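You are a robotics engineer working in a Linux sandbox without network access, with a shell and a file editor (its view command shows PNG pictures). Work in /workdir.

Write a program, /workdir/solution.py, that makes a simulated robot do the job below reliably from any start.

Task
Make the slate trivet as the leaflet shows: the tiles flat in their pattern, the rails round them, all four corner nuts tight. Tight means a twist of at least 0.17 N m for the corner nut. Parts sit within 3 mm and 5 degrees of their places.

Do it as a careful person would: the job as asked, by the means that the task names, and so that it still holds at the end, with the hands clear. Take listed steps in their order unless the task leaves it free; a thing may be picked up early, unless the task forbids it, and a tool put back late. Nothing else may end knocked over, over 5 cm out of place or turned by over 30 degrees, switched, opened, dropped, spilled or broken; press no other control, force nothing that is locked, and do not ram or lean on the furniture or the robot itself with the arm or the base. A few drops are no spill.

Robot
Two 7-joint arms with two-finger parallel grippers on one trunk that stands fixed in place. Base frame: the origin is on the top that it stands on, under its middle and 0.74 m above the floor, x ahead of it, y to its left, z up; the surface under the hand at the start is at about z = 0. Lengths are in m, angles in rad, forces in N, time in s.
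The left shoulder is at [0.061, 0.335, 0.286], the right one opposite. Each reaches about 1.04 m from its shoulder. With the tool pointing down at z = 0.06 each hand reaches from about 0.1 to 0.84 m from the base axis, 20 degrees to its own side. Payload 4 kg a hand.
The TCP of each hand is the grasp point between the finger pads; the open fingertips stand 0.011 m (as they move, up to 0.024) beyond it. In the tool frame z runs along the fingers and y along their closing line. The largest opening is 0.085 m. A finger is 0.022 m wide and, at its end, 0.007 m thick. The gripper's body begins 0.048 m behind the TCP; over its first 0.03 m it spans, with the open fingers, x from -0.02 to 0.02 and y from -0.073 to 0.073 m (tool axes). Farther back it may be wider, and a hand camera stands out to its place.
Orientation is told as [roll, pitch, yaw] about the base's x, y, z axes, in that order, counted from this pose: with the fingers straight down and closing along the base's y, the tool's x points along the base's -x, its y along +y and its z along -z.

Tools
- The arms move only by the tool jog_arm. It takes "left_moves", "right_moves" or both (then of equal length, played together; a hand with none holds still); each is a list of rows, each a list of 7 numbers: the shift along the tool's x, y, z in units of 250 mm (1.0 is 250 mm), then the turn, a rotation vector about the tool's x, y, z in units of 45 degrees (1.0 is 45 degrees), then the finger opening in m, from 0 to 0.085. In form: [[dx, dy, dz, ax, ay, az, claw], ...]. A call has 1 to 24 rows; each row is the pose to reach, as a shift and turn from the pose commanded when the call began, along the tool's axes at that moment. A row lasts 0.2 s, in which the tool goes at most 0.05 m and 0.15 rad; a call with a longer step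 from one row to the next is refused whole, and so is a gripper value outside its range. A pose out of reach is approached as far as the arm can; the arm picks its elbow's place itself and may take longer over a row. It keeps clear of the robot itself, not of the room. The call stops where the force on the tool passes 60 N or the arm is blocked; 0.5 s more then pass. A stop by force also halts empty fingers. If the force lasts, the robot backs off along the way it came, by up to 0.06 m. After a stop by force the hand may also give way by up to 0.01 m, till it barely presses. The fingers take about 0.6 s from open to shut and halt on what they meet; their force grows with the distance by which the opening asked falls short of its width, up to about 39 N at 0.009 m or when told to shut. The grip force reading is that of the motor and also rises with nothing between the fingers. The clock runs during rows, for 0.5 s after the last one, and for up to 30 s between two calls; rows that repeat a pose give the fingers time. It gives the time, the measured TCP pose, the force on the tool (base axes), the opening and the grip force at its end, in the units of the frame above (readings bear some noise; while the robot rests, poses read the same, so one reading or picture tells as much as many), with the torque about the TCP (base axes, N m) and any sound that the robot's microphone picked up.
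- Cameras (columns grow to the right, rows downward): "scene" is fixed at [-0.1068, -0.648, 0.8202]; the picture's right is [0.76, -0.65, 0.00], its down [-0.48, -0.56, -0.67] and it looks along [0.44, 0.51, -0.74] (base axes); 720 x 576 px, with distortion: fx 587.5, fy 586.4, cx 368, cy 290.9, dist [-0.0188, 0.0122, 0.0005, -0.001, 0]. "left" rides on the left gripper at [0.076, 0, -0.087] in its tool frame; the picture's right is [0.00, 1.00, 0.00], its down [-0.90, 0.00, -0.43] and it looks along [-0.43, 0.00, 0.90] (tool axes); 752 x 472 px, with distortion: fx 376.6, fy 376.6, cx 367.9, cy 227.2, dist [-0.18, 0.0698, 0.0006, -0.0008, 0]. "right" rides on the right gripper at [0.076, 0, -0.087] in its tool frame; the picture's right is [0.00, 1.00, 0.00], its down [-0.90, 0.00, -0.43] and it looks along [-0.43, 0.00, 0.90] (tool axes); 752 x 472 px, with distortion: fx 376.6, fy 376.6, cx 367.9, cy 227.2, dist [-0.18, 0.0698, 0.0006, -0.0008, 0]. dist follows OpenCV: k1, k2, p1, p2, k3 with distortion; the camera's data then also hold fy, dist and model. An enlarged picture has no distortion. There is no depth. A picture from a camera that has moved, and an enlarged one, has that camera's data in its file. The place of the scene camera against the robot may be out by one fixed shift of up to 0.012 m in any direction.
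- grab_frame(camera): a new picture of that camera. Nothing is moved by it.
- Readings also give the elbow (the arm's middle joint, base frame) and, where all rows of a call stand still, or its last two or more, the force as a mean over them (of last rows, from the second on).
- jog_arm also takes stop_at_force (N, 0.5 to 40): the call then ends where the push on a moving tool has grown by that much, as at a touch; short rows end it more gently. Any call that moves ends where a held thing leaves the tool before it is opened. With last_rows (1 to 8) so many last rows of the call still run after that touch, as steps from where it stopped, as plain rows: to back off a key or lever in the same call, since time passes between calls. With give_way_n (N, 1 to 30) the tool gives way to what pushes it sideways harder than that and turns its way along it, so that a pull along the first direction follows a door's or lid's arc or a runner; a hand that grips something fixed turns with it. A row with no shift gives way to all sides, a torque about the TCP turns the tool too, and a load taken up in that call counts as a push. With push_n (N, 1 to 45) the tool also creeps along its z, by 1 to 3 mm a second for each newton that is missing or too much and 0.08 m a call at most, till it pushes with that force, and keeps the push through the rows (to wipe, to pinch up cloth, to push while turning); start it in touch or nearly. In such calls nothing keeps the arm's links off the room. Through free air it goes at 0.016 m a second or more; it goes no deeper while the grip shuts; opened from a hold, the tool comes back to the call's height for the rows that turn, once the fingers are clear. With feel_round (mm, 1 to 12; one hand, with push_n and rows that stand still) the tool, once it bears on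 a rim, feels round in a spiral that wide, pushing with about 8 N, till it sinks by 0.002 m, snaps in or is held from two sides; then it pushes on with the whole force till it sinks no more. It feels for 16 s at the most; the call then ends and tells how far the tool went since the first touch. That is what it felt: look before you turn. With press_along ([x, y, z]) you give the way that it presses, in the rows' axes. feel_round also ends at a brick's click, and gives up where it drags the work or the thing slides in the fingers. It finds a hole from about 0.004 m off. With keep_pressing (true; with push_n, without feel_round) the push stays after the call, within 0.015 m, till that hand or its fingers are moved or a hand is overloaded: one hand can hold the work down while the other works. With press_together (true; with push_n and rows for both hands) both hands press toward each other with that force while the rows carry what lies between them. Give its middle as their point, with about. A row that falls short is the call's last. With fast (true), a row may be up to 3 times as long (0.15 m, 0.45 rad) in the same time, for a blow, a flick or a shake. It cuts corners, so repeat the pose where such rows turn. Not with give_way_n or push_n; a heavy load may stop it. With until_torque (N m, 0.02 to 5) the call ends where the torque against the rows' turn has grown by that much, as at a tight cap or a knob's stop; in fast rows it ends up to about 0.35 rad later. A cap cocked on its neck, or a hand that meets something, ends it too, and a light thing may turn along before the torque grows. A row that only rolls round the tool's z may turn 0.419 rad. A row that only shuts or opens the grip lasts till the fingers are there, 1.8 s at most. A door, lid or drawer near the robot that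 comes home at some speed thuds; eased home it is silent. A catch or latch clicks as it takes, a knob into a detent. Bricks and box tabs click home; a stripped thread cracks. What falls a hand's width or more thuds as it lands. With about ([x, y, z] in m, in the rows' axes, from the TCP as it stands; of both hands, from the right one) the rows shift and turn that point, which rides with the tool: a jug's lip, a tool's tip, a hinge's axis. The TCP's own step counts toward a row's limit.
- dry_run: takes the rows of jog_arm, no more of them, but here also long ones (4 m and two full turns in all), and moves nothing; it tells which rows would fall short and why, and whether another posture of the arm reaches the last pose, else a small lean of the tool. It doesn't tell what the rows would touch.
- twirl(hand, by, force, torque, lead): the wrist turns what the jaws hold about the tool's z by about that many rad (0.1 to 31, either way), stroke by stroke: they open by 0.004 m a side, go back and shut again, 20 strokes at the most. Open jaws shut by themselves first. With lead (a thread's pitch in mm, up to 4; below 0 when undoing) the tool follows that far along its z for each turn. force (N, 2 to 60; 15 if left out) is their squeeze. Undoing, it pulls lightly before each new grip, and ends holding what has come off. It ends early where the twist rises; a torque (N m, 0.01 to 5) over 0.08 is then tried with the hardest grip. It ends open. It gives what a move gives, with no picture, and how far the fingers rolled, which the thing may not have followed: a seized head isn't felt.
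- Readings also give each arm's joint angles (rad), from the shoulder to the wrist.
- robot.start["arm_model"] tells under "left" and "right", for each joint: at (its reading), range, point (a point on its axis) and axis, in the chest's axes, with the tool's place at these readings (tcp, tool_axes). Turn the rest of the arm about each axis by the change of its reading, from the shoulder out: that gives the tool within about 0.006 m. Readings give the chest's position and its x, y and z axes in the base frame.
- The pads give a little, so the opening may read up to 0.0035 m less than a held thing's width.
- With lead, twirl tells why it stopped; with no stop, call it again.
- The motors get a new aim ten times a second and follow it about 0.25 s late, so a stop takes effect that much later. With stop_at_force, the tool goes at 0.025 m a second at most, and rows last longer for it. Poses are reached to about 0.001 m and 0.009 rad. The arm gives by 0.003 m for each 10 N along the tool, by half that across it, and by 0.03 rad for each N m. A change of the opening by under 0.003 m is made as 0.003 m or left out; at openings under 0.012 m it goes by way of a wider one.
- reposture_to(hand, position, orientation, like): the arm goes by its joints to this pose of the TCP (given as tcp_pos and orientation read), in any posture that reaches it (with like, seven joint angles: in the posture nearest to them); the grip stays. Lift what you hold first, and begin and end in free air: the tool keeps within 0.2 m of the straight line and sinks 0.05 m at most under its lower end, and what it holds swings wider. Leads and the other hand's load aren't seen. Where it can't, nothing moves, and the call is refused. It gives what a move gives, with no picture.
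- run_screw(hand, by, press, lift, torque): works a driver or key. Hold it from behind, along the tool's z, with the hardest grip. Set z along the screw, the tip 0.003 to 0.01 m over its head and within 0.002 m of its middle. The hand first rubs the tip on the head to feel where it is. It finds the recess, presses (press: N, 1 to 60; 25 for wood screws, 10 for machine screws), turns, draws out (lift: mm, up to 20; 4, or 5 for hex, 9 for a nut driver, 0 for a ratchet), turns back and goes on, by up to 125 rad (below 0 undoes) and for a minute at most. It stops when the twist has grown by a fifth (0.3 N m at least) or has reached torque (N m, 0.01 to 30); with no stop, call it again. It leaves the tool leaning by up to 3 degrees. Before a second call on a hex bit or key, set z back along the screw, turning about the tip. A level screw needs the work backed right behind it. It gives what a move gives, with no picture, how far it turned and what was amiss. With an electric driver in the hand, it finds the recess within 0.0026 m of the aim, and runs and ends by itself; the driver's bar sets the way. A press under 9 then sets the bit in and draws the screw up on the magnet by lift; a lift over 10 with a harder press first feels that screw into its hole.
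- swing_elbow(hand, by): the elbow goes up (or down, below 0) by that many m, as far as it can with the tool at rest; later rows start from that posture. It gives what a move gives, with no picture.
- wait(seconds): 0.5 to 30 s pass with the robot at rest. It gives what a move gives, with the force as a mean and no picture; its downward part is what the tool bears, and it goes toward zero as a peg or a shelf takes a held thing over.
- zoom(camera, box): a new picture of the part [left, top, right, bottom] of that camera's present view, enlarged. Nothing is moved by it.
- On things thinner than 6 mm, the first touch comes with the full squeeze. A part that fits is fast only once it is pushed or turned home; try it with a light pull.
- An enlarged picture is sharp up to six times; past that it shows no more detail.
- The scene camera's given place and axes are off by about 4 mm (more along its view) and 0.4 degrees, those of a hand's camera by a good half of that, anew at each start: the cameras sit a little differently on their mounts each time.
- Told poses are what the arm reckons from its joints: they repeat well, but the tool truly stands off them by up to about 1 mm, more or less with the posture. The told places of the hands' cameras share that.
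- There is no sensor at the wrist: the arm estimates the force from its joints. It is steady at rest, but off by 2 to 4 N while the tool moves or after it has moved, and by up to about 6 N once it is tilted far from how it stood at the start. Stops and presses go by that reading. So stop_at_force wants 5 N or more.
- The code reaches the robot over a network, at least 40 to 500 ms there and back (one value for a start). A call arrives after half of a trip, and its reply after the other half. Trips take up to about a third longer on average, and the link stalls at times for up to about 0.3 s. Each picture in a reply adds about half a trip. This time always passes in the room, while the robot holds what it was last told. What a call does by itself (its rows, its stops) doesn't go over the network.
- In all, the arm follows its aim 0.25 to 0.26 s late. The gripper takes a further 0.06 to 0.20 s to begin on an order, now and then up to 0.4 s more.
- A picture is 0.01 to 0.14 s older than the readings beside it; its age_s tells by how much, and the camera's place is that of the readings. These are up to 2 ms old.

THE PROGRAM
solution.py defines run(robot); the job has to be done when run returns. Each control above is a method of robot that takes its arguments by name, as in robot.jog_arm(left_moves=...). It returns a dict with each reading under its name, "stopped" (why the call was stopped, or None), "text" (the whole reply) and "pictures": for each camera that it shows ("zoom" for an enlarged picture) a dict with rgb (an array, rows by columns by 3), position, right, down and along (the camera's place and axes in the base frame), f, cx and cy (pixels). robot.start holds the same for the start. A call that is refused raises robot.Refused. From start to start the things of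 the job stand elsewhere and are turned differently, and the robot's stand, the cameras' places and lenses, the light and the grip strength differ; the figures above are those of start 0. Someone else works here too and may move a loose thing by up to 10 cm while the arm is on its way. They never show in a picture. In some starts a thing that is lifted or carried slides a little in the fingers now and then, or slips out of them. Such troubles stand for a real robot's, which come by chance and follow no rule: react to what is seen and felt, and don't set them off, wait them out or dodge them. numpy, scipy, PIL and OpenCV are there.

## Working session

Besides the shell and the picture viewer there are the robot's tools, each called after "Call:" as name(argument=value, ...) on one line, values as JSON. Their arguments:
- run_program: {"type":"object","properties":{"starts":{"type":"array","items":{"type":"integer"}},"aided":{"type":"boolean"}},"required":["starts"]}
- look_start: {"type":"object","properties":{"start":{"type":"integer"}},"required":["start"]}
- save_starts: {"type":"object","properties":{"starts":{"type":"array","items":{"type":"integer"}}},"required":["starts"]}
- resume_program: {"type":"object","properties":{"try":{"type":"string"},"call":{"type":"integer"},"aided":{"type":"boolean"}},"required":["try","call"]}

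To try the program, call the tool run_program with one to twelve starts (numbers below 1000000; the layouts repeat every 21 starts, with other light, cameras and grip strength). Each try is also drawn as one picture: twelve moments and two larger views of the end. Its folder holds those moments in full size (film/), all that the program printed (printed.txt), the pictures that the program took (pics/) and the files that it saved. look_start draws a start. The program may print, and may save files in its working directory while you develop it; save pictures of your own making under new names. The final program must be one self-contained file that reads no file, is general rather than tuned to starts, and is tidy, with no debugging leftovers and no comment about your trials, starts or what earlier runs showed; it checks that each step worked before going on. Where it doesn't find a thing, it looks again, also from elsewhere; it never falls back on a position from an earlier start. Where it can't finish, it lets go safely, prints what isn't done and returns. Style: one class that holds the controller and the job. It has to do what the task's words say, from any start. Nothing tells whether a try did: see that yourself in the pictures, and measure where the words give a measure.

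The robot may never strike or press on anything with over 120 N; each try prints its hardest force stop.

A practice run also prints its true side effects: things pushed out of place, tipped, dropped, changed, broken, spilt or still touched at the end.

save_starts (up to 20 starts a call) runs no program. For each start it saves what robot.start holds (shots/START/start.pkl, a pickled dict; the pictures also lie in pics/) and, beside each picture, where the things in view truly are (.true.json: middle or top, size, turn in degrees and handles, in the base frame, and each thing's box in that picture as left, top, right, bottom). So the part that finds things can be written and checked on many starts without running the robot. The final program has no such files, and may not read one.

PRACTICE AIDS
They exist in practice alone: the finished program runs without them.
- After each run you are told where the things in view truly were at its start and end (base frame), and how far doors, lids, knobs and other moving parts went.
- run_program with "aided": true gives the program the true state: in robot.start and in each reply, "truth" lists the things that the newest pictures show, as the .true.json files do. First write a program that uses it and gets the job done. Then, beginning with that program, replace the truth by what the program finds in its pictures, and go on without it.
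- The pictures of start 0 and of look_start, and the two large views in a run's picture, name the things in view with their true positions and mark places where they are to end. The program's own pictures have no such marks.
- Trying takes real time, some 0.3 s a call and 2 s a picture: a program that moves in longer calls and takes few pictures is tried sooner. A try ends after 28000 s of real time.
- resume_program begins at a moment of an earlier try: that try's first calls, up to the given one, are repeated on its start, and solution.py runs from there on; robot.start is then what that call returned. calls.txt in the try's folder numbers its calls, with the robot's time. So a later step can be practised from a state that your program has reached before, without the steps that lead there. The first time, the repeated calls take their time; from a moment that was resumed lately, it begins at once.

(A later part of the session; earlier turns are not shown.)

```bash
cd /workdir && cat src/d_arm.py
```

```text
# ---------------------------------------------------------------- the arms
#
# A station tells a tool's pose as its arm sees it: bearing and distance of the wrist from the shoulder, height of
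# the TCP, roll (0 with the camera on the far side), lean outward and lean sideways.

BEARING, REACH, HEIGHT, ROLL, OUTWARD, SIDEWAYS = range(6)
EASY_POSTURE = np.array([0, 0.55, 0, 1.6, 0, np.pi - 2.15, 0])
JOINT_MARGINS = np.array([[0.1, 1.4, 0.1, 0.25, 0.1, 0.1, 0.1], [0.1, 0.65, 0.1, 0.02, 0.1, 0.1, 0.1]])


def make_arm(hand, start):
    model, chest = start["arm_model"][hand], np.array(start["chest position"], float)
    axes, points, tool = unit(np.array(model["axis"])), np.array(model["point"]), pose(*model["tcp"])
    tool[:3, :3] = Rotation.from_matrix(np.transpose(model["tool_axes"])).as_matrix()
    return Item(hand=hand, chest=chest, axes=axes, points=points, zero=np.array(model["at"]), tool=tool,
                limits=np.transpose(model["range"]) + JOINT_MARGINS * [[1], [-1]], sign=np.sign(axes[0, 2]),
                shoulder=chest + (*points[0, :2], points[1, 2]), claw=WIDE_OPEN, load=None, mishaps=[],
                mount=np.eye(4), tint=None)


def kinematics(arm, angles):
    """For stacks of joint angles: a point on each joint's axis, the axes, and the tool's pose."""
    turn, shift, points, axes = np.tile(np.eye(3), (*angles.shape[:-1], 1, 1)), arm.chest, [], []
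    for axis, point, by in zip(arm.axes, arm.points, np.moveaxis(angles - arm.zero, -1, 0)[..., None, None]):
        points.append(turn @ point + shift)
        axes.append(turn @ axis)
        cross = np.array([[0, -axis[2], axis[1]], [axis[2], 0, -axis[0]], [-axis[1], axis[0], 0]])
        turn = turn @ (np.eye(3) + np.sin(by) * cross + (1 - np.cos(by)) * (cross @ cross))
        shift = points[-1] - turn @ point
    return np.stack(points, -2), np.stack(axes, -2), stacked(turn, shift) @ arm.tool


def stacked(turns, shifts):
    frames = np.tile(np.eye(4), (*shifts.shape[:-1], 1, 1))
    frames[..., :3, :3], frames[..., :3, 3] = turns, shifts
    return frames


def shortfall(tools, goals):
    """The shifts and (small) turns that are missing from tools to goals."""
    turns = np.cross(tools[..., :3, :3], goals[..., :3, :3], axis=-2).sum(-1) / 2
    return np.concatenate([goals[..., :3, 3] - tools[..., :3, 3], turns], -1)


def follow(arm, angles, path):
    """The joint angles along a path of tool poses: the arm moves its joints as little as it can."""
    out = []
    for goals in path:
        for _ in range(2):
            points, axes, tools = kinematics(arm, angles)
            rates = np.concatenate([np.cross(axes, tools[..., None, :3, 3] - points), axes], -1)
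            pull = np.linalg.solve(rates.swapaxes(-1, -2) @ rates + 1e-5 * np.eye(6), shortfall(tools, goals)[..., None])
            angles = angles + np.clip((rates @ pull)[..., 0], -0.5, 0.5)
        out.append(angles)
    return np.array(out)


def reaches(arm, angles, goals, spare=0.0):
    """Whether these joint angles reach the goals and keep this far within their limits."""
    missed = np.abs(shortfall(kinematics(arm, angles)[2], goals)).max(-1)
    return (missed < 0.003) & ((angles > arm.limits[0] + spare) & (angles < arm.limits[1] - spare)).all(-1)


def about_vertical(angles):
    return Rotation.from_rotvec(np.outer(angles, UP))


def tools_at(arm, stations):
    bearing, reach, height, roll, outward, sideways = stations.reshape(-1, 6).T
    lean = Rotation.from_rotvec(np.c_[sideways, -outward, 0 * roll])
    turns = (about_vertical(bearing) * lean * about_vertical(np.pi + roll)).as_matrix() @ TOOL_DOWN[:3, :3]
    wrists = arm.shoulder[:2] + reach[:, None] * np.c_[np.cos(bearing), np.sin(bearing)]
    return stacked(turns, np.c_[wrists + HAND_LENGTH * turns[:, :2, 2], height]).reshape(*stations.shape[:-1], 4, 4)


def stations_of(arm, tools):
    flat = tools.reshape(-1, 4, 4)
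    wrists = flat[:, :3, 3] - HAND_LENGTH * flat[:, :3, 2] - arm.shoulder
    bearing = np.arctan2(wrists[:, 1], wrists[:, 0])
    local = about_vertical(-bearing).as_matrix() @ flat[:, :3, :3]
    lean = unit(np.cross(DOWN, local[:, :, 2])) * np.arccos(np.clip(-local[:, 2:, 2], -1, 1))
    upright = Rotation.from_rotvec(-lean).as_matrix() @ local
    return np.c_[bearing, np.hypot(*wrists[:, :2].T), flat[:, 2, 3], np.arctan2(upright[:, 1, 0], upright[:, 0, 0]),
                 -lean[:, 1], lean[:, 0]].reshape(*tools.shape[:-2], 6)


def postures(arm, stations):
    """The joint angles with which an arm, its elbow up at first, arrives at these stations."""
    angles = EASY_POSTURE + np.outer(stations[:, BEARING], np.eye(7)[0] * arm.sign)
    steps = np.linspace(stations_of(arm, kinematics(arm, angles)[2]), stations, 8)[[1, 2, 3, 4, 5, 6, 7, 7]]
    return follow(arm, angles, tools_at(arm, steps))[-1]


def leg(arm, start, end):
    """The stations, a row apart, on the straight way from one station to another."""
    probe = tools_at(arm, np.linspace(start, end, 25))
    steps = shortfall(probe[:-1], probe[1:])
    rows = 24 * max(np.linalg.norm(steps[:, :3], axis=1).max() / ROW_SHIFT,
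                    np.linalg.norm(steps[:, 3:], axis=1).max() / ROW_TURN)
    return np.linspace(start, end, int(np.ceil(rows - 0.01)) + 1)[1:]


def way_length(starts, ends):
    """About how many seconds the tool takes between stations."""
    return np.abs((ends - starts) * (2.5, 5, 5, 1.5, 1.5, 1.5)).max(-1)


def beads(a, b, count, radius):
    """Balls (x, y, z, radius) strung from a to b; a and b may be stacks of points."""
    a, b = np.asarray(a, float)[..., None, :], np.asarray(b, float)[..., None, :]
    centres = a + (b - a) * np.linspace(0, 1, count)[:, None]
    return np.concatenate([centres, np.full((*centres.shape[:-1], 1), radius)], -1)


def hand_balls(opening):
    """Balls that cover a gripper and its camera, in tool axes."""
    tip, side = tip_length(opening), opening / 2
    pairs = [(0.006, side + 0.004, tip - 0.005, 0.006), (-0.006, side + 0.004, tip - 0.005, 0.006),
             (0, side + 0.006, tip - 0.022, 0.012), (0, side + 0.016, tip - 0.052, 0.018),
             (0, 0.044 + 0.25 * side, -0.066, 0.020), (0, 0.02, -0.07, 0.026),
             (0.082, 0.014, -0.098, 0.02), (0.082, 0.036, -0.098, 0.018), (0.055, 0.028, -0.15, 0.024)]
    single = [(0, 0, -0.1, 0.044), (-0.036, 0, -0.1, 0.018)] + [(0, 0, -z, 0.048) for z in (0.14, 0.18, 0.22, 0.26)]
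    return np.array(single + [(x, sign * y, z, radius) for x, y, z, radius in pairs for sign in (1, -1)])


def load_balls(name, grip):
    """Balls along the outline of a held part, in tool axes."""
    model = KINDS[name].shape
    ring = np.c_[model.outline, np.full(len(model.outline), model.top / 2)][::1 if KINDS[name].period else 6]
    points = np.vstack([np.linspace(a, b, 1 + int(np.linalg.norm(b - a) / 0.03), endpoint=False)
                        for a, b in zip(ring, np.roll(ring, -1, 0))])
    return np.c_[carry(inverse(grip), points), np.full(len(points), model.top / 2)]


def arm_balls(arm, angles, local):
    """Balls that cover an arm at stacks of joint angles, together with balls given in tool axes."""
    points, _, tools = kinematics(arm, angles)
    centres = local[:, :3] @ tools[..., :3, :3].swapaxes(-1, -2) + tools[..., None, :3, 3]
    hand = np.concatenate([centres, np.broadcast_to(local[:, 3:], (*centres.shape[:-1], 1))], -1)
    shoulder, elbow, wrist = np.moveaxis(points[..., [1, 3, 5], :], -2, 0)
    return np.concatenate([beads(shoulder, elbow, 8, 0.058)[..., 3:, :], beads(elbow, wrist, 7, 0.054)[..., 1:, :], hand], -2)


def stand_balls(shoulders):
    """Balls that cover the columns of the arms and the mast between them."""
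    columns = [beads(shoulder * (1, 1, 0), shoulder, 8, 0.054) for shoulder in shoulders]
    bracket = [beads((0.057, 0.012 * side, 0.09), (-0.11, 0.02 * side, 0.09), 10, 0.018) for side in (1, -1)]
    mast = [beads((0, 0, 0.005), (0, 0, 0.045), 3, 0.051), beads((0.015, 0, 0.12), (-0.17, 0, 0.85), 22, 0.03)]
    return np.vstack(columns + bracket + mast)


def ball_gaps(balls, others):
    """How far each ball of a stack is from the nearest of the other balls."""
    nearest = (cdist(balls[..., :3].reshape(-1, 3), others[:, :3]) - others[:, 3]).min(1)
    return nearest.reshape(balls.shape[:-1]) - balls[..., 3]


def lowest(balls):
    return (balls[..., 2] - balls[..., 3]).min(-1)
```

```bash
cd /workdir && sed -n 1,480p src/e_job.py
```

```text
# ---------------------------------------------------------------- the controller and the job

LOOK_HEIGHT, SURVEY_HEIGHT, PRESS_DEPTH = 0.07, 0.28, 0.0016
SNUG_TORQUE, FIRM_TORQUE = 0.19, 0.27
TABLE = prism(rectangle(-3, 3, -3, 3), -1, 0)


class TrivetMaker:
    """Finds the kit on the table and puts it together in the leaflet's order.

    Whatever goes wrong on the way raises RuntimeError; the job then takes stock and goes on from what it sees.
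    """

    def __init__(self, robot):
        self.robot, self.readings = robot, dict(robot.start)
        self.arms = [make_arm(hand, robot.start) for hand in HANDS]
        self.stand = stand_balls([arm.shoulder for arm in self.arms])
        self.steps = leaflet_steps()
        self.seats = [seat for step in self.steps for seat in step]
        self.board = self.leaflet = self.wall = self.active = self.lost = None
        self.board_in_doubt = self.inspected = False
        self.loose, self.table_points = [], [arm.shoulder[:2] for arm in self.arms]
        self.dice = np.random.default_rng(0)
        for arm in self.arms:
            arm.aim = self.tool(arm)

    def say(self, text):
        print(f"{self.readings['clock']:7.1f} s  {text}")

    # ------------------------------------------------------------ controls

    def call(self, control, **arguments):
        reply = getattr(self.robot, control)(**arguments)
        self.readings.update(reply)
        return reply

    def read(self, arm, name):
        return np.array(self.readings[f"{arm.hand}_{name}"], float)

    def tool(self, arm):
        turn = Rotation.from_euler("xyz", self.read(arm, "orientation")).as_matrix()
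        return stacked(turn, self.read(arm, "tcp_pos")) @ TOOL_DOWN

    def station(self, arm):
        station, wrist = stations_of(arm, self.tool(arm)), arm.sign * self.read(arm, "joint angles")[6]
        station[ROLL] = wrist + wrap(station[ROLL] - wrist)
        return station

    def other(self, arm):
        return self.arms[arm is self.arms[0]]

    def reckon(self, arm):
        """Keep track of the pose last commanded, from which rows count; the tool stands within a small step of it."""
        error = unscrew(inverse(arm.aim) @ self.tool(arm))
        arm.aim = arm.aim @ screw(error * np.where(np.abs(error) > np.repeat([0.001, 0.009], 3), 1, 0.25))

    def jog(self, arm, rows, **options):
        """Play rows of shifts, turns and openings; tells whether the hand stopped at a touch."""
        moves = np.round(np.array(rows) / [*ROW_UNITS, 1], 6).tolist()
        stopped = self.call("jog_arm", **{f"{arm.hand}_moves": moves}, **options)["stopped"]
        arm.aim = arm.aim @ screw(rows[-1][:6])
        self.reckon(arm)
        self.feel_load(arm)
        if stopped and not options:
            arm.mishaps.append(self.station(arm))
            raise RuntimeError(f"the {arm.hand} hand was stopped: {stopped}")
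        return bool(stopped)

    def feel_load(self, arm):
        if arm.load and self.read(arm, "opening") < KINDS[arm.load.name].width - 0.006:
            self.lost = Item(name=arm.load.name, frame=self.tool(arm) @ inverse(arm.load.grip))
            arm.load = None
            raise RuntimeError(f"the {self.lost.name} slipped out of the {arm.hand} hand")

    def play(self, arm, path, **options):
        """Go through tool poses; tells whether the hand stopped at a touch."""
        for first in range(0, len(path), MOST_ROWS):
            back, poses = inverse(arm.aim), path[first:first + MOST_ROWS]
            if self.jog(arm, [[*unscrew(back @ frame), arm.claw] for frame in poses], **options):
                return True
            if np.abs(shortfall(self.tool(arm), poses[-1]) / np.repeat([0.012, 0.04], 3)).max() > 1:
                arm.mishaps.append(stations_of(arm, poses[-1]))
                raise RuntimeError(f"the {arm.hand} hand fell short of its aim")
        return False

    def line(self, start, goal, step=ROW_SHIFT):
        change = unscrew(inverse(start) @ goal)
        count = 1 + int(max(np.linalg.norm(change[:3]) / step, np.linalg.norm(change[3:]) / ROW_TURN))
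        return [start @ screw(change * k / count) for k in range(1, count + 1)]

    def move(self, arm, goal):
        self.play(arm, self.line(arm.aim, goal))

    def lift(self, arm, by):
        self.move(arm, raised(arm.aim, by))

    def lower(self, arm, height, force=8):
        """Go straight down slowly till the TCP is at this height; tells whether something was touched on the way."""
        return self.play(arm, self.line(arm.aim, raised(arm.aim, height - arm.aim[2, 3]), 0.005), stop_at_force=force)

    def settle(self, arm, goal, within, turned):
        """Go to a pose near by. The arm moves in small steps, so it comes at the pose anew till the readings agree."""
        self.move(arm, goal)
        for _ in range(5):
            missing = shortfall(self.tool(arm), goal)
            if np.hypot(*missing[:2]) < within and abs(missing[5]) < turned:
                break
            side = self.dice.uniform(0, TURN)
            self.play(arm, [pose(0.003 * np.cos(side), 0.003 * np.sin(side), 0.002) @ goal @ pose(yaw=0.03), goal])

    def set_claw(self, arm, opening):
        arm.claw = min(WIDE_OPEN, float(opening))
        self.jog(arm, [[0, 0, 0, 0, 0, 0, arm.claw]])

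    # ------------------------------------------------------------ getting about

    def cover(self, arm):
        """Balls that cover the hand and what it holds, in tool axes."""
        hand = hand_balls(min(WIDE_OPEN, max(arm.claw, self.read(arm, "opening"))))
        return np.vstack([hand, load_balls(arm.load.name, arm.load.grip)]) if arm.load else hand

    def balls(self, arm):
        return arm_balls(arm, self.read(arm, "joint angles"), self.cover(arm))

    def clearance(self, balls, others=None):
        """How far each set of balls stays from the leaflet, the wall, the stand and other balls."""
        room = [outside(placed(solid, frame), balls[..., :3]) - balls[..., 3]
                for solid, frame in ((LEAFLET, self.leaflet), (WALL, self.wall))]
        room += [ball_gaps(balls, self.stand) - 0.008]
        room += [] if others is None else [ball_gaps(balls, others) - 0.02]
        return np.min(room, 0).min(-1)

    def effort(self, arm, tools, opening):
        """How awkward each of a stack of tool poses is for an arm; infinite where it can't take the pose."""
        flat = tools.reshape(-1, 4, 4)
        stations, costs = stations_of(arm, flat), np.full(len(flat), np.inf)
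        near = (np.abs(stations[:, REACH] - 0.45) < 0.28) & (np.abs(stations[:, ROLL]) < 3.0)
        if near.any():
            stations = stations[near]
            angles = postures(arm, stations)
            balls = arm_balls(arm, angles, hand_balls(min(opening, WIDE_OPEN)))
            room, bulk = self.clearance(balls), balls[:, balls[0, :, 3] > 0.015]
            studs = np.c_[carry(self.board, [stud.corners[8:].mean(0) for stud in STUDS]), np.zeros(4)]
            good = reaches(arm, angles, flat[near], 0.025) & (room > 0.005)
            good &= (lowest(bulk) > 0.018) & (ball_gaps(bulk, studs).min(-1) > 0.003)
            rise = (TRAVEL_HEIGHT - lowest(balls)).clip(0)[:, None, None] * (0, 0, 1, 0)
            good &= ball_gaps(np.hstack([balls + rise / 2, balls + rise]), self.stand).min(-1) > 0.007
            excess = np.c_[0.04 - room, np.hypot(*stations[:, OUTWARD:].T), np.abs(stations[:, ROLL]) - 2.2,
                           np.abs(angles[:, 0]) - 1.8, 0.8 - angles[:, 3], angles[:, 3] - 2.3, 0.2 - angles[:, 5]]
            cost = excess.clip(0) @ (200, 10, 4, 12, 6, 12, 4)
            for mishap in arm.mishaps:
                cost += 8 * (way_length(mishap, stations) < 0.4)
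            costs[near] = np.where(good, cost, np.inf)
        return costs.reshape(tools.shape[:-2])

    def approach_cost(self, arm, tools):
        return way_length(self.station(arm), stations_of(arm, tools)) + 5 * (arm is not self.active)

    def route(self, arm, end, others=None):
        """Tool poses that lead to a station clear of everything, and the balls that they sweep; None if there are none."""
        local, start, angles = self.cover(arm), self.station(arm), self.read(arm, "joint angles")
        lifted = np.array([start, end])
        for station, tool in zip(lifted, tools_at(arm, lifted)):
            station[HEIGHT] += max(0, TRAVEL_HEIGHT - (carry(tool, local[:, :3])[:, 2] - local[:, 3]).min())
        for attempt in range(120):
            mix = np.sort(self.dice.uniform(-0.3, 1.3, (2, 6)), 0).clip(0, 1) if attempt > 3 else np.outer((0.2, 0.8), np.ones(6))
            vias = lifted[0] + mix * (lifted[1] - lifted[0])
            vias[:, HEIGHT] += (0, 0.04, 0.1, 0.2)[attempt % 4]
            vias += self.dice.normal(size=(2, 6)) * (0.3, 0.1, 0, 0.6, 0.15, 0.15) * min(1, max(0, attempt - 3) / 30)
            corners = [start, lifted[0], *(vias if attempt else []), lifted[1], end]
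            legs = [leg(arm, a, b) for a, b in zip(corners, corners[1:])]
            path = tools_at(arm, np.vstack([start, *legs]))
            joints = follow(arm, angles, path)
            balls = arm_balls(arm, joints, local)
            room, up, down = self.clearance(balls, others), len(legs[0]), len(path) - len(legs[-1])
            if (reaches(arm, joints, path, -0.01)[1:].all() and lowest(balls[up:down]).min() > TRAVEL_HEIGHT - 0.006
                    and room[down - 1:].min() > -0.004 and room[up:down].min() > min(0.025, room[up], room[down - 1]) - 0.003):
                return Item(path=path[1:], balls=balls)
        return None

    def travel(self, arm, goal, opening=None):
        """Take a hand to a tool pose anywhere, with the other arm out of its way."""
        self.active, arm.claw = arm, arm.claw if opening is None else min(WIDE_OPEN, opening)
        if not arm.load:
            self.straighten(arm)
        route = self.route(arm, stations_of(arm, goal))
        if route is None or not self.make_way(self.other(arm), route.balls.reshape(-1, 4)):
            arm.mishaps.append(stations_of(arm, goal))
            raise RuntimeError(f"the {arm.hand} hand has no clear way")
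        self.play(arm, route.path)

    def make_way(self, arm, swept):
        """Park an idle arm clear of the balls that the other will sweep; tells whether it is clear."""
        if ball_gaps(self.balls(arm), swept).min() > 0.05:
            return True
        self.straighten(arm)
        here, gap = self.station(arm), ball_gaps(self.balls(arm), swept).min()
        parks = self.dice.uniform((-1.6, 0.27, 0.15, -2.2, 0, 0), (1.6, 0.5, 0.42, 2.2, 0, 0), (300, 6))
        parks[::2, ROLL] = np.clip(here[ROLL], -2, 2)
        balls = arm_balls(arm, postures(arm, parks), self.cover(arm))
        room, over_board = (np.array([ball_gaps(park, others).min() for park in balls])
                            for others in (swept, np.c_[self.board[None, :3, 3], 0.2]))
        cost = self.effort(arm, tools_at(arm, parks), WIDE_OPEN) + way_length(here, parks)
        cost += 60 * (0.2 - room).clip(0) + 20 * (0.2 - over_board).clip(0) + np.where(room > max(0.025, gap), 0, np.inf)
        for index in np.argsort(cost)[:min(5, np.isfinite(cost).sum())]:
            route = self.route(arm, parks[index], self.balls(self.other(arm)))
            if route:
                self.play(arm, route.path)
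                return True
        return gap > 0.025

    def straighten(self, arm, allowed=0.55):
        """Bring an arm back to its elbow-up posture if it has strayed from that."""
        if np.abs(postures(arm, self.station(arm)[None])[0] - self.read(arm, "joint angles")).max() < allowed:
            return
        if self.station(arm)[HEIGHT] < 0.13:
            self.lift(arm, 0.14 - self.station(arm)[HEIGHT])
        here, angles = self.station(arm), self.read(arm, "joint angles")
        ends = here + self.dice.normal(size=(150, 6)) * (0.3, 0.08, 0.05, 0.3, 0, 0)
        ends = ends.clip((-1.5, 0.3, 0.16, -2.6, 0, 0), (1.5, 0.62, 0.38, 2.6, 0, 0))
        goals = postures(arm, ends)
        balls = arm_balls(arm, np.linspace(angles, goals, 20), self.cover(arm))
        room = self.clearance(balls, self.balls(self.other(arm)))
        good = (room.min(0) > np.minimum(0.02, room[0] - 0.003)) & (lowest(balls).min(0) > TRAVEL_HEIGHT)
        cost = np.abs(goals - angles).max(1) + 30 * (0.06 - room.min(0)).clip(0) + np.where(good, 0, np.inf)
        cost += self.effort(arm, tools_at(arm, ends), WIDE_OPEN) / 5
        if np.isfinite(cost.min()):
            tool = tools_at(arm, ends[cost.argmin()])
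            self.call("reposture_to", hand=arm.hand, position=tool[:3, 3].tolist(), like=goals[cost.argmin()].tolist(),
                      orientation=Rotation.from_matrix((tool @ TOOL_DOWN)[:3, :3]).as_euler("xyz").tolist())
            self.reckon(arm)

    # ------------------------------------------------------------ looking

    def view_of(self, picture, arm=None):
        """A picture of an arm's camera, or of the scene camera, with what the robot itself hides marked."""
        view = make_view(picture)
        view.told, view.trust = view.frame, 1.0 if arm else 0.15
        block_balls(view, np.vstack([self.balls(other) for other in self.arms if other is not arm]))
        if arm:
            view.frame = view.told @ arm.mount
            block_fingers(view, self.tool(arm), min(WIDE_OPEN, self.read(arm, "opening")))
        view.tint = table_tint(view)
        if arm:
            arm.tint = view.tint if arm.tint is None else arm.tint
            view.tint[1:] = arm.tint[1:]
        return view

    def look(self, arm):
        return self.view_of(self.call("grab_frame", camera=arm.hand)["pictures"][arm.hand], arm)

    def laid_parts(self):
        return [seat for seat in self.seats if seat.laid is not None]

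    def assembly(self):
        """The board with all that has been laid on it, as one model."""
        model = joined([(BOARD, np.eye(4))] + [(KINDS[seat.name].shape, seat.laid) for seat in self.laid_parts()])
        model.solids += STUDS
        return model

    def clutter(self, but=None):
        """The solids of everything on the table but one part."""
        return ([body(part.name, part.frame) for part in self.loose if part is not but]
                + [body(seat.name, self.board @ seat.laid) for seat in self.laid_parts() if seat is not but]
                + [placed(solid, self.board) for solid in [BOARD.body, *STUDS]])

    def on_board(self, part):
        return outside(prism(BOARD.outline, -1, 1), carry(inverse(self.board), part.frame[:3, 3])) < 0

    def wanted(self, name):
        """How many parts of a kind must be lying about."""
        return (sum(seat.name == name and seat.laid is None for seat in self.seats)
                - sum(arm.load.name == name for arm in self.arms if arm.load))

    def known(self, name):
        return [part for part in self.loose if part.name == name]

    def forget(self, *parts):
        self.loose = [other for other in self.loose if not any(other is part for part in parts)]

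    def locate_board(self, view, blockers=(), guesses=None):
        """Measure the board anew; what lies on it goes along."""
        model, snug, results = self.assembly(), (0.0015, 0.0015, 0.001, 0.003, 0.003, 0.008), []
        blockers = [*blockers, placed(LEAFLET, self.leaflet)]
        for guess in guesses or [levelled(self.board, BOARD_HEIGHT)]:
            results.append(fit(view, model, guess, snug, blockers))
            if results[-1].share < 0.6:
                rough = fit(view, model, guess, (0.008, 0.008, 0, 0, 0, 0.05), blockers)
                results.append(fit(view, model, rough.frame, snug, blockers))
        best = max(results, key=lambda result: result.share * (result.seen > 30))
        self.board_in_doubt = best.share < 0.55 or best.seen <= 30
        if self.board_in_doubt:
            raise RuntimeError("the board isn't where it was")
        for part in filter(self.on_board, self.loose):
            part.frame = best.frame @ inverse(self.board) @ part.frame
        self.board = best.frame

    def spot(self, view, part, guesses=()):
        """Measure a part where it is thought to lie; tells whether it is there."""
        sort, blockers, results = KINDS[part.name], self.clutter(part), []
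        lever = np.abs(sort.shape.outline).max() if sort.period else np.inf
        for reach, guess in itertools.product((0.0015, 0.005), [part.frame, *guesses]):
            along = reach * (2 if part.name.endswith("rail") else 1)
            result = fit(view, sort.shape, guess, (along, reach, 0.0003, 0, 0, 0.6 * reach / lever), blockers)
            results.append((result.share * (result.whole > 0.3) * (hue_fit(view, part.name, result.frame) > 0.4), result.frame))
            if results[-1][0] > 0.85:
                break
        share, frame = max(results, key=lambda result: result[0])
        if share > 0.62:
            part.frame, part.distance = frame, np.linalg.norm(frame[:3, 3] - view.frame[:3, 3])
        return share > 0.62

    def notice(self, view, middle, radius):
        """Note the parts that a picture shows lying on the table round a point."""
        view = Item(**{**vars(view), "blocked": view.blocked.copy()})
        block_balls(view, self.stand)
        block_out(view, placed(LEAFLET, self.leaflet).corners, 2)
        block_out(view, carry(self.board, prism(BOARD.outline, -0.012, 0).corners))
        found = find_parts(view, [name for name in KINDS if self.wanted(name)], middle, radius)
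        found = [part for part in found if outside(placed(WALL, self.wall), part.frame[:3, 3]) > 0 and not self.on_board(part)]
        for part in found:
            part.distance = np.linalg.norm(part.frame[:3, 3] - view.frame[:3, 3])
            self.table_points.append(part.frame[:2, 3])
            same = next((old for old in self.known(part.name) if apart(old, part) < 0.015), None)
            if same is None:
                self.forget(*[old for old in self.loose if overlap(old, part)])
                unseen = [old for old in self.known(part.name) if all(apart(old, new) > 0.015 for new in found)]
                if unseen and len(self.known(part.name)) >= self.wanted(part.name):
                    self.forget(min(unseen, key=lambda old: apart(old, part)))
                self.loose.append(part)
            elif part.distance < same.distance or apart(same, part) > 0.003:
                same.frame, same.distance = nearest_turn(part.name, part.frame, same.frame), part.distance

    def lookouts(self, cells, height):
        """Poses from which a hand can survey the table, each with the cells that it would see."""
        stations = np.array([(bearing, reach, height, roll, 0, 0) for bearing in np.arange(-1.6, 1.7, 0.32)
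                             for reach in (0.3, 0.43, 0.56, 0.68) for roll in (-2.3, -1.2, 0, 1.2, 2.3)])
        out = []
        for arm in self.arms:
            tools, view = tools_at(arm, stations), arm.blank
            for tool, cost in zip(tools, self.effort(arm, tools, WIDE_OPEN)):
                if np.isfinite(cost) and np.linalg.norm(tool[:2, 3] - self.board[:2, 3]) < 0.6:
                    seen = self.shows(Item(**{**vars(view), "frame": tool @ view.frame}), cells)
                    out.append(Item(arm=arm, tool=tool, cost=cost, seen=seen))
        return out

    def shows(self, view, cells):
        eye = view.frame[:3, 3]
        return (in_sight(view, project(view, cells), 25) & (unit(eye - cells)[:, 2] > 0.6)
                & ~hides(placed(LEAFLET, self.leaflet), cells, eye))

    def survey(self, names, around, spread, most_views, height=SURVEY_HEIGHT):
        """Look over the table, most of all round a point, till all parts of these kinds are known."""
        cells = level_grid(0.75, 0.03) + self.board[:3, 3] * (1, 1, 0)
        cells = cells[(outside(placed(WALL, self.wall), cells) > 0.01) & (cells[:, 0] > -0.06)]
        weights = np.exp(-(np.linalg.norm(cells[:, :2] - around, axis=1) / spread) ** 4) + 0.003
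        lookouts = self.lookouts(cells, height)
        for _ in range(min(most_views, len(lookouts))):
            if all(len(self.known(name)) >= self.wanted(name) for name in names):
                return
            gains = [weights @ out.seen / (10 + out.cost + self.approach_cost(out.arm, out.tool)) for out in lookouts]
            best = lookouts.pop(int(np.argmax(gains * self.dice.uniform(0.9, 1, len(gains)))))
            self.travel(best.arm, best.tool, WIDE_OPEN)
            view = self.look(best.arm)
            self.notice(view, view.frame[:2, 3] + 0.12 * view.frame[:2, 2], 1.7 * height)
            block_balls(view, self.stand)
            weights[self.shows(view, cells)] *= 0.25

    # ------------------------------------------------------------ getting to know the place

    def find_room(self):
        """Find the board, the leaflet and the wall."""
        pictures = self.robot.start["pictures"]
        views = [self.view_of(pictures[arm.hand], arm) for arm in self.arms]
        for arm, view in zip(self.arms, views):
            arm.blank = Item(frame=inverse(self.tool(arm)) @ view.frame, blocked=0 * view.blocked, focal=view.focal,
                             centre=view.centre, dist=view.dist)
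            block_fingers(arm.blank, np.eye(4), WIDE_OPEN)
        views.append(self.view_of(pictures["scene"]))
        for attempt in range(4):
            for view in views:
                block_balls(view, self.stand)
            self.board = find_board(views)
            self.leaflet = None if self.board is None else find_leaflet(views, self.board)
            if self.leaflet is not None:
                break
            if attempt == 3:
                raise RuntimeError("the board and its leaflet can't be found")
            for arm in self.arms:
                self.move(arm, raised(self.tool(arm), 0.02) @ pose(yaw=0.7 * np.sign(self.station(arm)[ROLL])))
                views.append(self.look(arm))
        for view in views:
            block_out(view, placed(LEAFLET, self.leaflet).corners, 4)
        self.wall = find_wall(views, self.leaflet)
        if self.wall is None:
            self.wall = self.leaflet @ pose(y=STAND_DEPTH)
        self.table_points += list(carry(self.board, BOARD.body.corners)[:, :2])

    def calibrate(self, arm):
        """Find how a hand's camera truly sits, from the lines on the board seen from several sides."""
        tools = np.array([[pose(*self.board[:2, 3], z, yaw) @ pose(x=0.15 * z) @ TOOL_DOWN for z in (0.1, 0.17)]
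                          for yaw in np.arange(0, TURN, TURN / 24)])
        costs, rolls = self.effort(arm, tools, WIDE_OPEN).max(1), stations_of(arm, tools[:, 0])[:, ROLL]
        order = [k for k in np.argsort(-rolls * np.sign(self.station(arm)[ROLL])) if costs[k] < costs.min() + 3]
        if not order:
            raise RuntimeError(f"the {arm.hand} hand can't get over the board")
        seen = []
        for count, k in enumerate(np.linspace(0, len(order) - 1, 4).round().astype(int)):
            self.travel(arm, tools[order[k], 1 - count % 2], WIDE_OPEN)
            view = self.look(arm)
            result = fit(view, BOARD, levelled(self.board, BOARD_HEIGHT), (0.005, 0.005, 0.003, 0.01, 0.01, 0.02))
            self.board_in_doubt = result.share < 0.5
            if self.board_in_doubt:
                raise RuntimeError("the board isn't where it was")
            result.good &= result.edges[:, 13] == LINE
            seen.append((view, result))
        spread, start = np.r_[np.repeat([0.003, 0.006], 3), 0.01, 0.01, 0.05], levelled(self.board, BOARD_HEIGHT)

        def misfit(change):
            for view, _ in seen:
                view.frame = view.told @ screw(change[:6])
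            board = start @ pose(change[6], change[7], 0, change[8])
            return np.concatenate([misses(view, result, board) for view, result in seen] + [change / spread])

        solution = least_squares(misfit, np.zeros(9), x_scale=spread, loss="soft_l1")
        if np.percentile(np.abs(misfit(solution.x)), 90) > 1.0:
            raise RuntimeError(f"the views of the {arm.hand} camera disagree")
        arm.mount, self.board = screw(solution.x[:6]), start @ pose(*solution.x[6:8], 0, solution.x[8])
        for view, _ in seen:
            self.notice(view, self.board[:2, 3], 0.3)
        return [view for view, _ in seen]

    def overlook(self, height):
        """Take a hand to where its camera sees all of the board."""
        arm = next((arm for arm in self.arms if arm.load), None)
        tools = np.array([pose(*self.board[:2, 3], height, heading(self.board) + yaw) @ pose(x=0.02) @ TOOL_DOWN
                          for yaw in np.add.outer((-np.pi / 2, np.pi / 2), np.linspace(-3, 3, 7) * height).ravel()])
        arm, index = self.easiest([arm] if arm else self.arms, tools[None], WIDE_OPEN, 3)
        self.travel(arm, tools[index], None if arm.load else WIDE_OPEN)
        return arm

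    def find_board_again(self):
        """Look for the board round where it was, from well above."""
        arm = self.overlook(0.24)
        view = self.look(arm)
        plan = chart(view, BOARD_HEIGHT, self.board[:2, 3], 0.32, 0.004)
        evidence = np.where(plan.seen, 1 - likeness("table", plan.tones), 0.5)
        guesses = [raised(guess, BOARD_HEIGHT) for guess in best_places(plan, evidence, BOARD, np.pi, 0.014, 0.25)[:3]]
        guesses = [nearest_turn("long rail", guess, self.board) for guess in guesses] + [levelled(self.board, BOARD_HEIGHT)]
        self.locate_board(view, self.load_solids(arm), guesses)

    # ------------------------------------------------------------ planning

    def easiest(self, arms, tools, opening, whim=0.0):
        """The arm, and the index along the stack's second axis, for which all tool poses along its first are easiest."""
        costs = np.array([self.effort(arm, tools, opening).max(0) + self.approach_cost(arm, tools[0]) for arm in arms])
        if not np.isfinite(costs.min()):
            raise RuntimeError("no hand can get there")
        k, index = np.unravel_index((costs + whim * self.dice.random(costs.shape)).argmin(), costs.shape)
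        return arms[k], index

    def handling(self, arm, name, frames, ways):
        """The effort of holding a part at each of these poses in each way and turn, and the tool's poses."""
        tools = np.array(frames)[:, None, None] @ ways
        return self.effort(arm, np.stack([tools, raised(tools, LOOK_HEIGHT)]), KINDS[name].width + 0.016).max(0), tools

    def finger_room(self, part, grip):
        """How far each finger can stand off a part on the way down to it; 0 if they don't fit."""
        others, tool, width = self.clutter(part) + [TABLE], part.frame @ grip, KINDS[part.name].width
        return next((room for room in (0.008, 0.005, 0.003) if gaps(
            finger_solids(tool, width + 2 * room) + finger_solids(tool, width), others)[0] > 0.0018), 0)

    def landing(self, seat, grip):
        """Where, in board axes, to set a part down for a seat; None if there is no room.

        A tile lands where the fingers have room, and from where it can be slid to its seat.
        """
        if not seat.name.endswith("tile"):
            return seat.frame
        others = [placed(solid, inverse(self.board)) for solid in self.clutter()]
```

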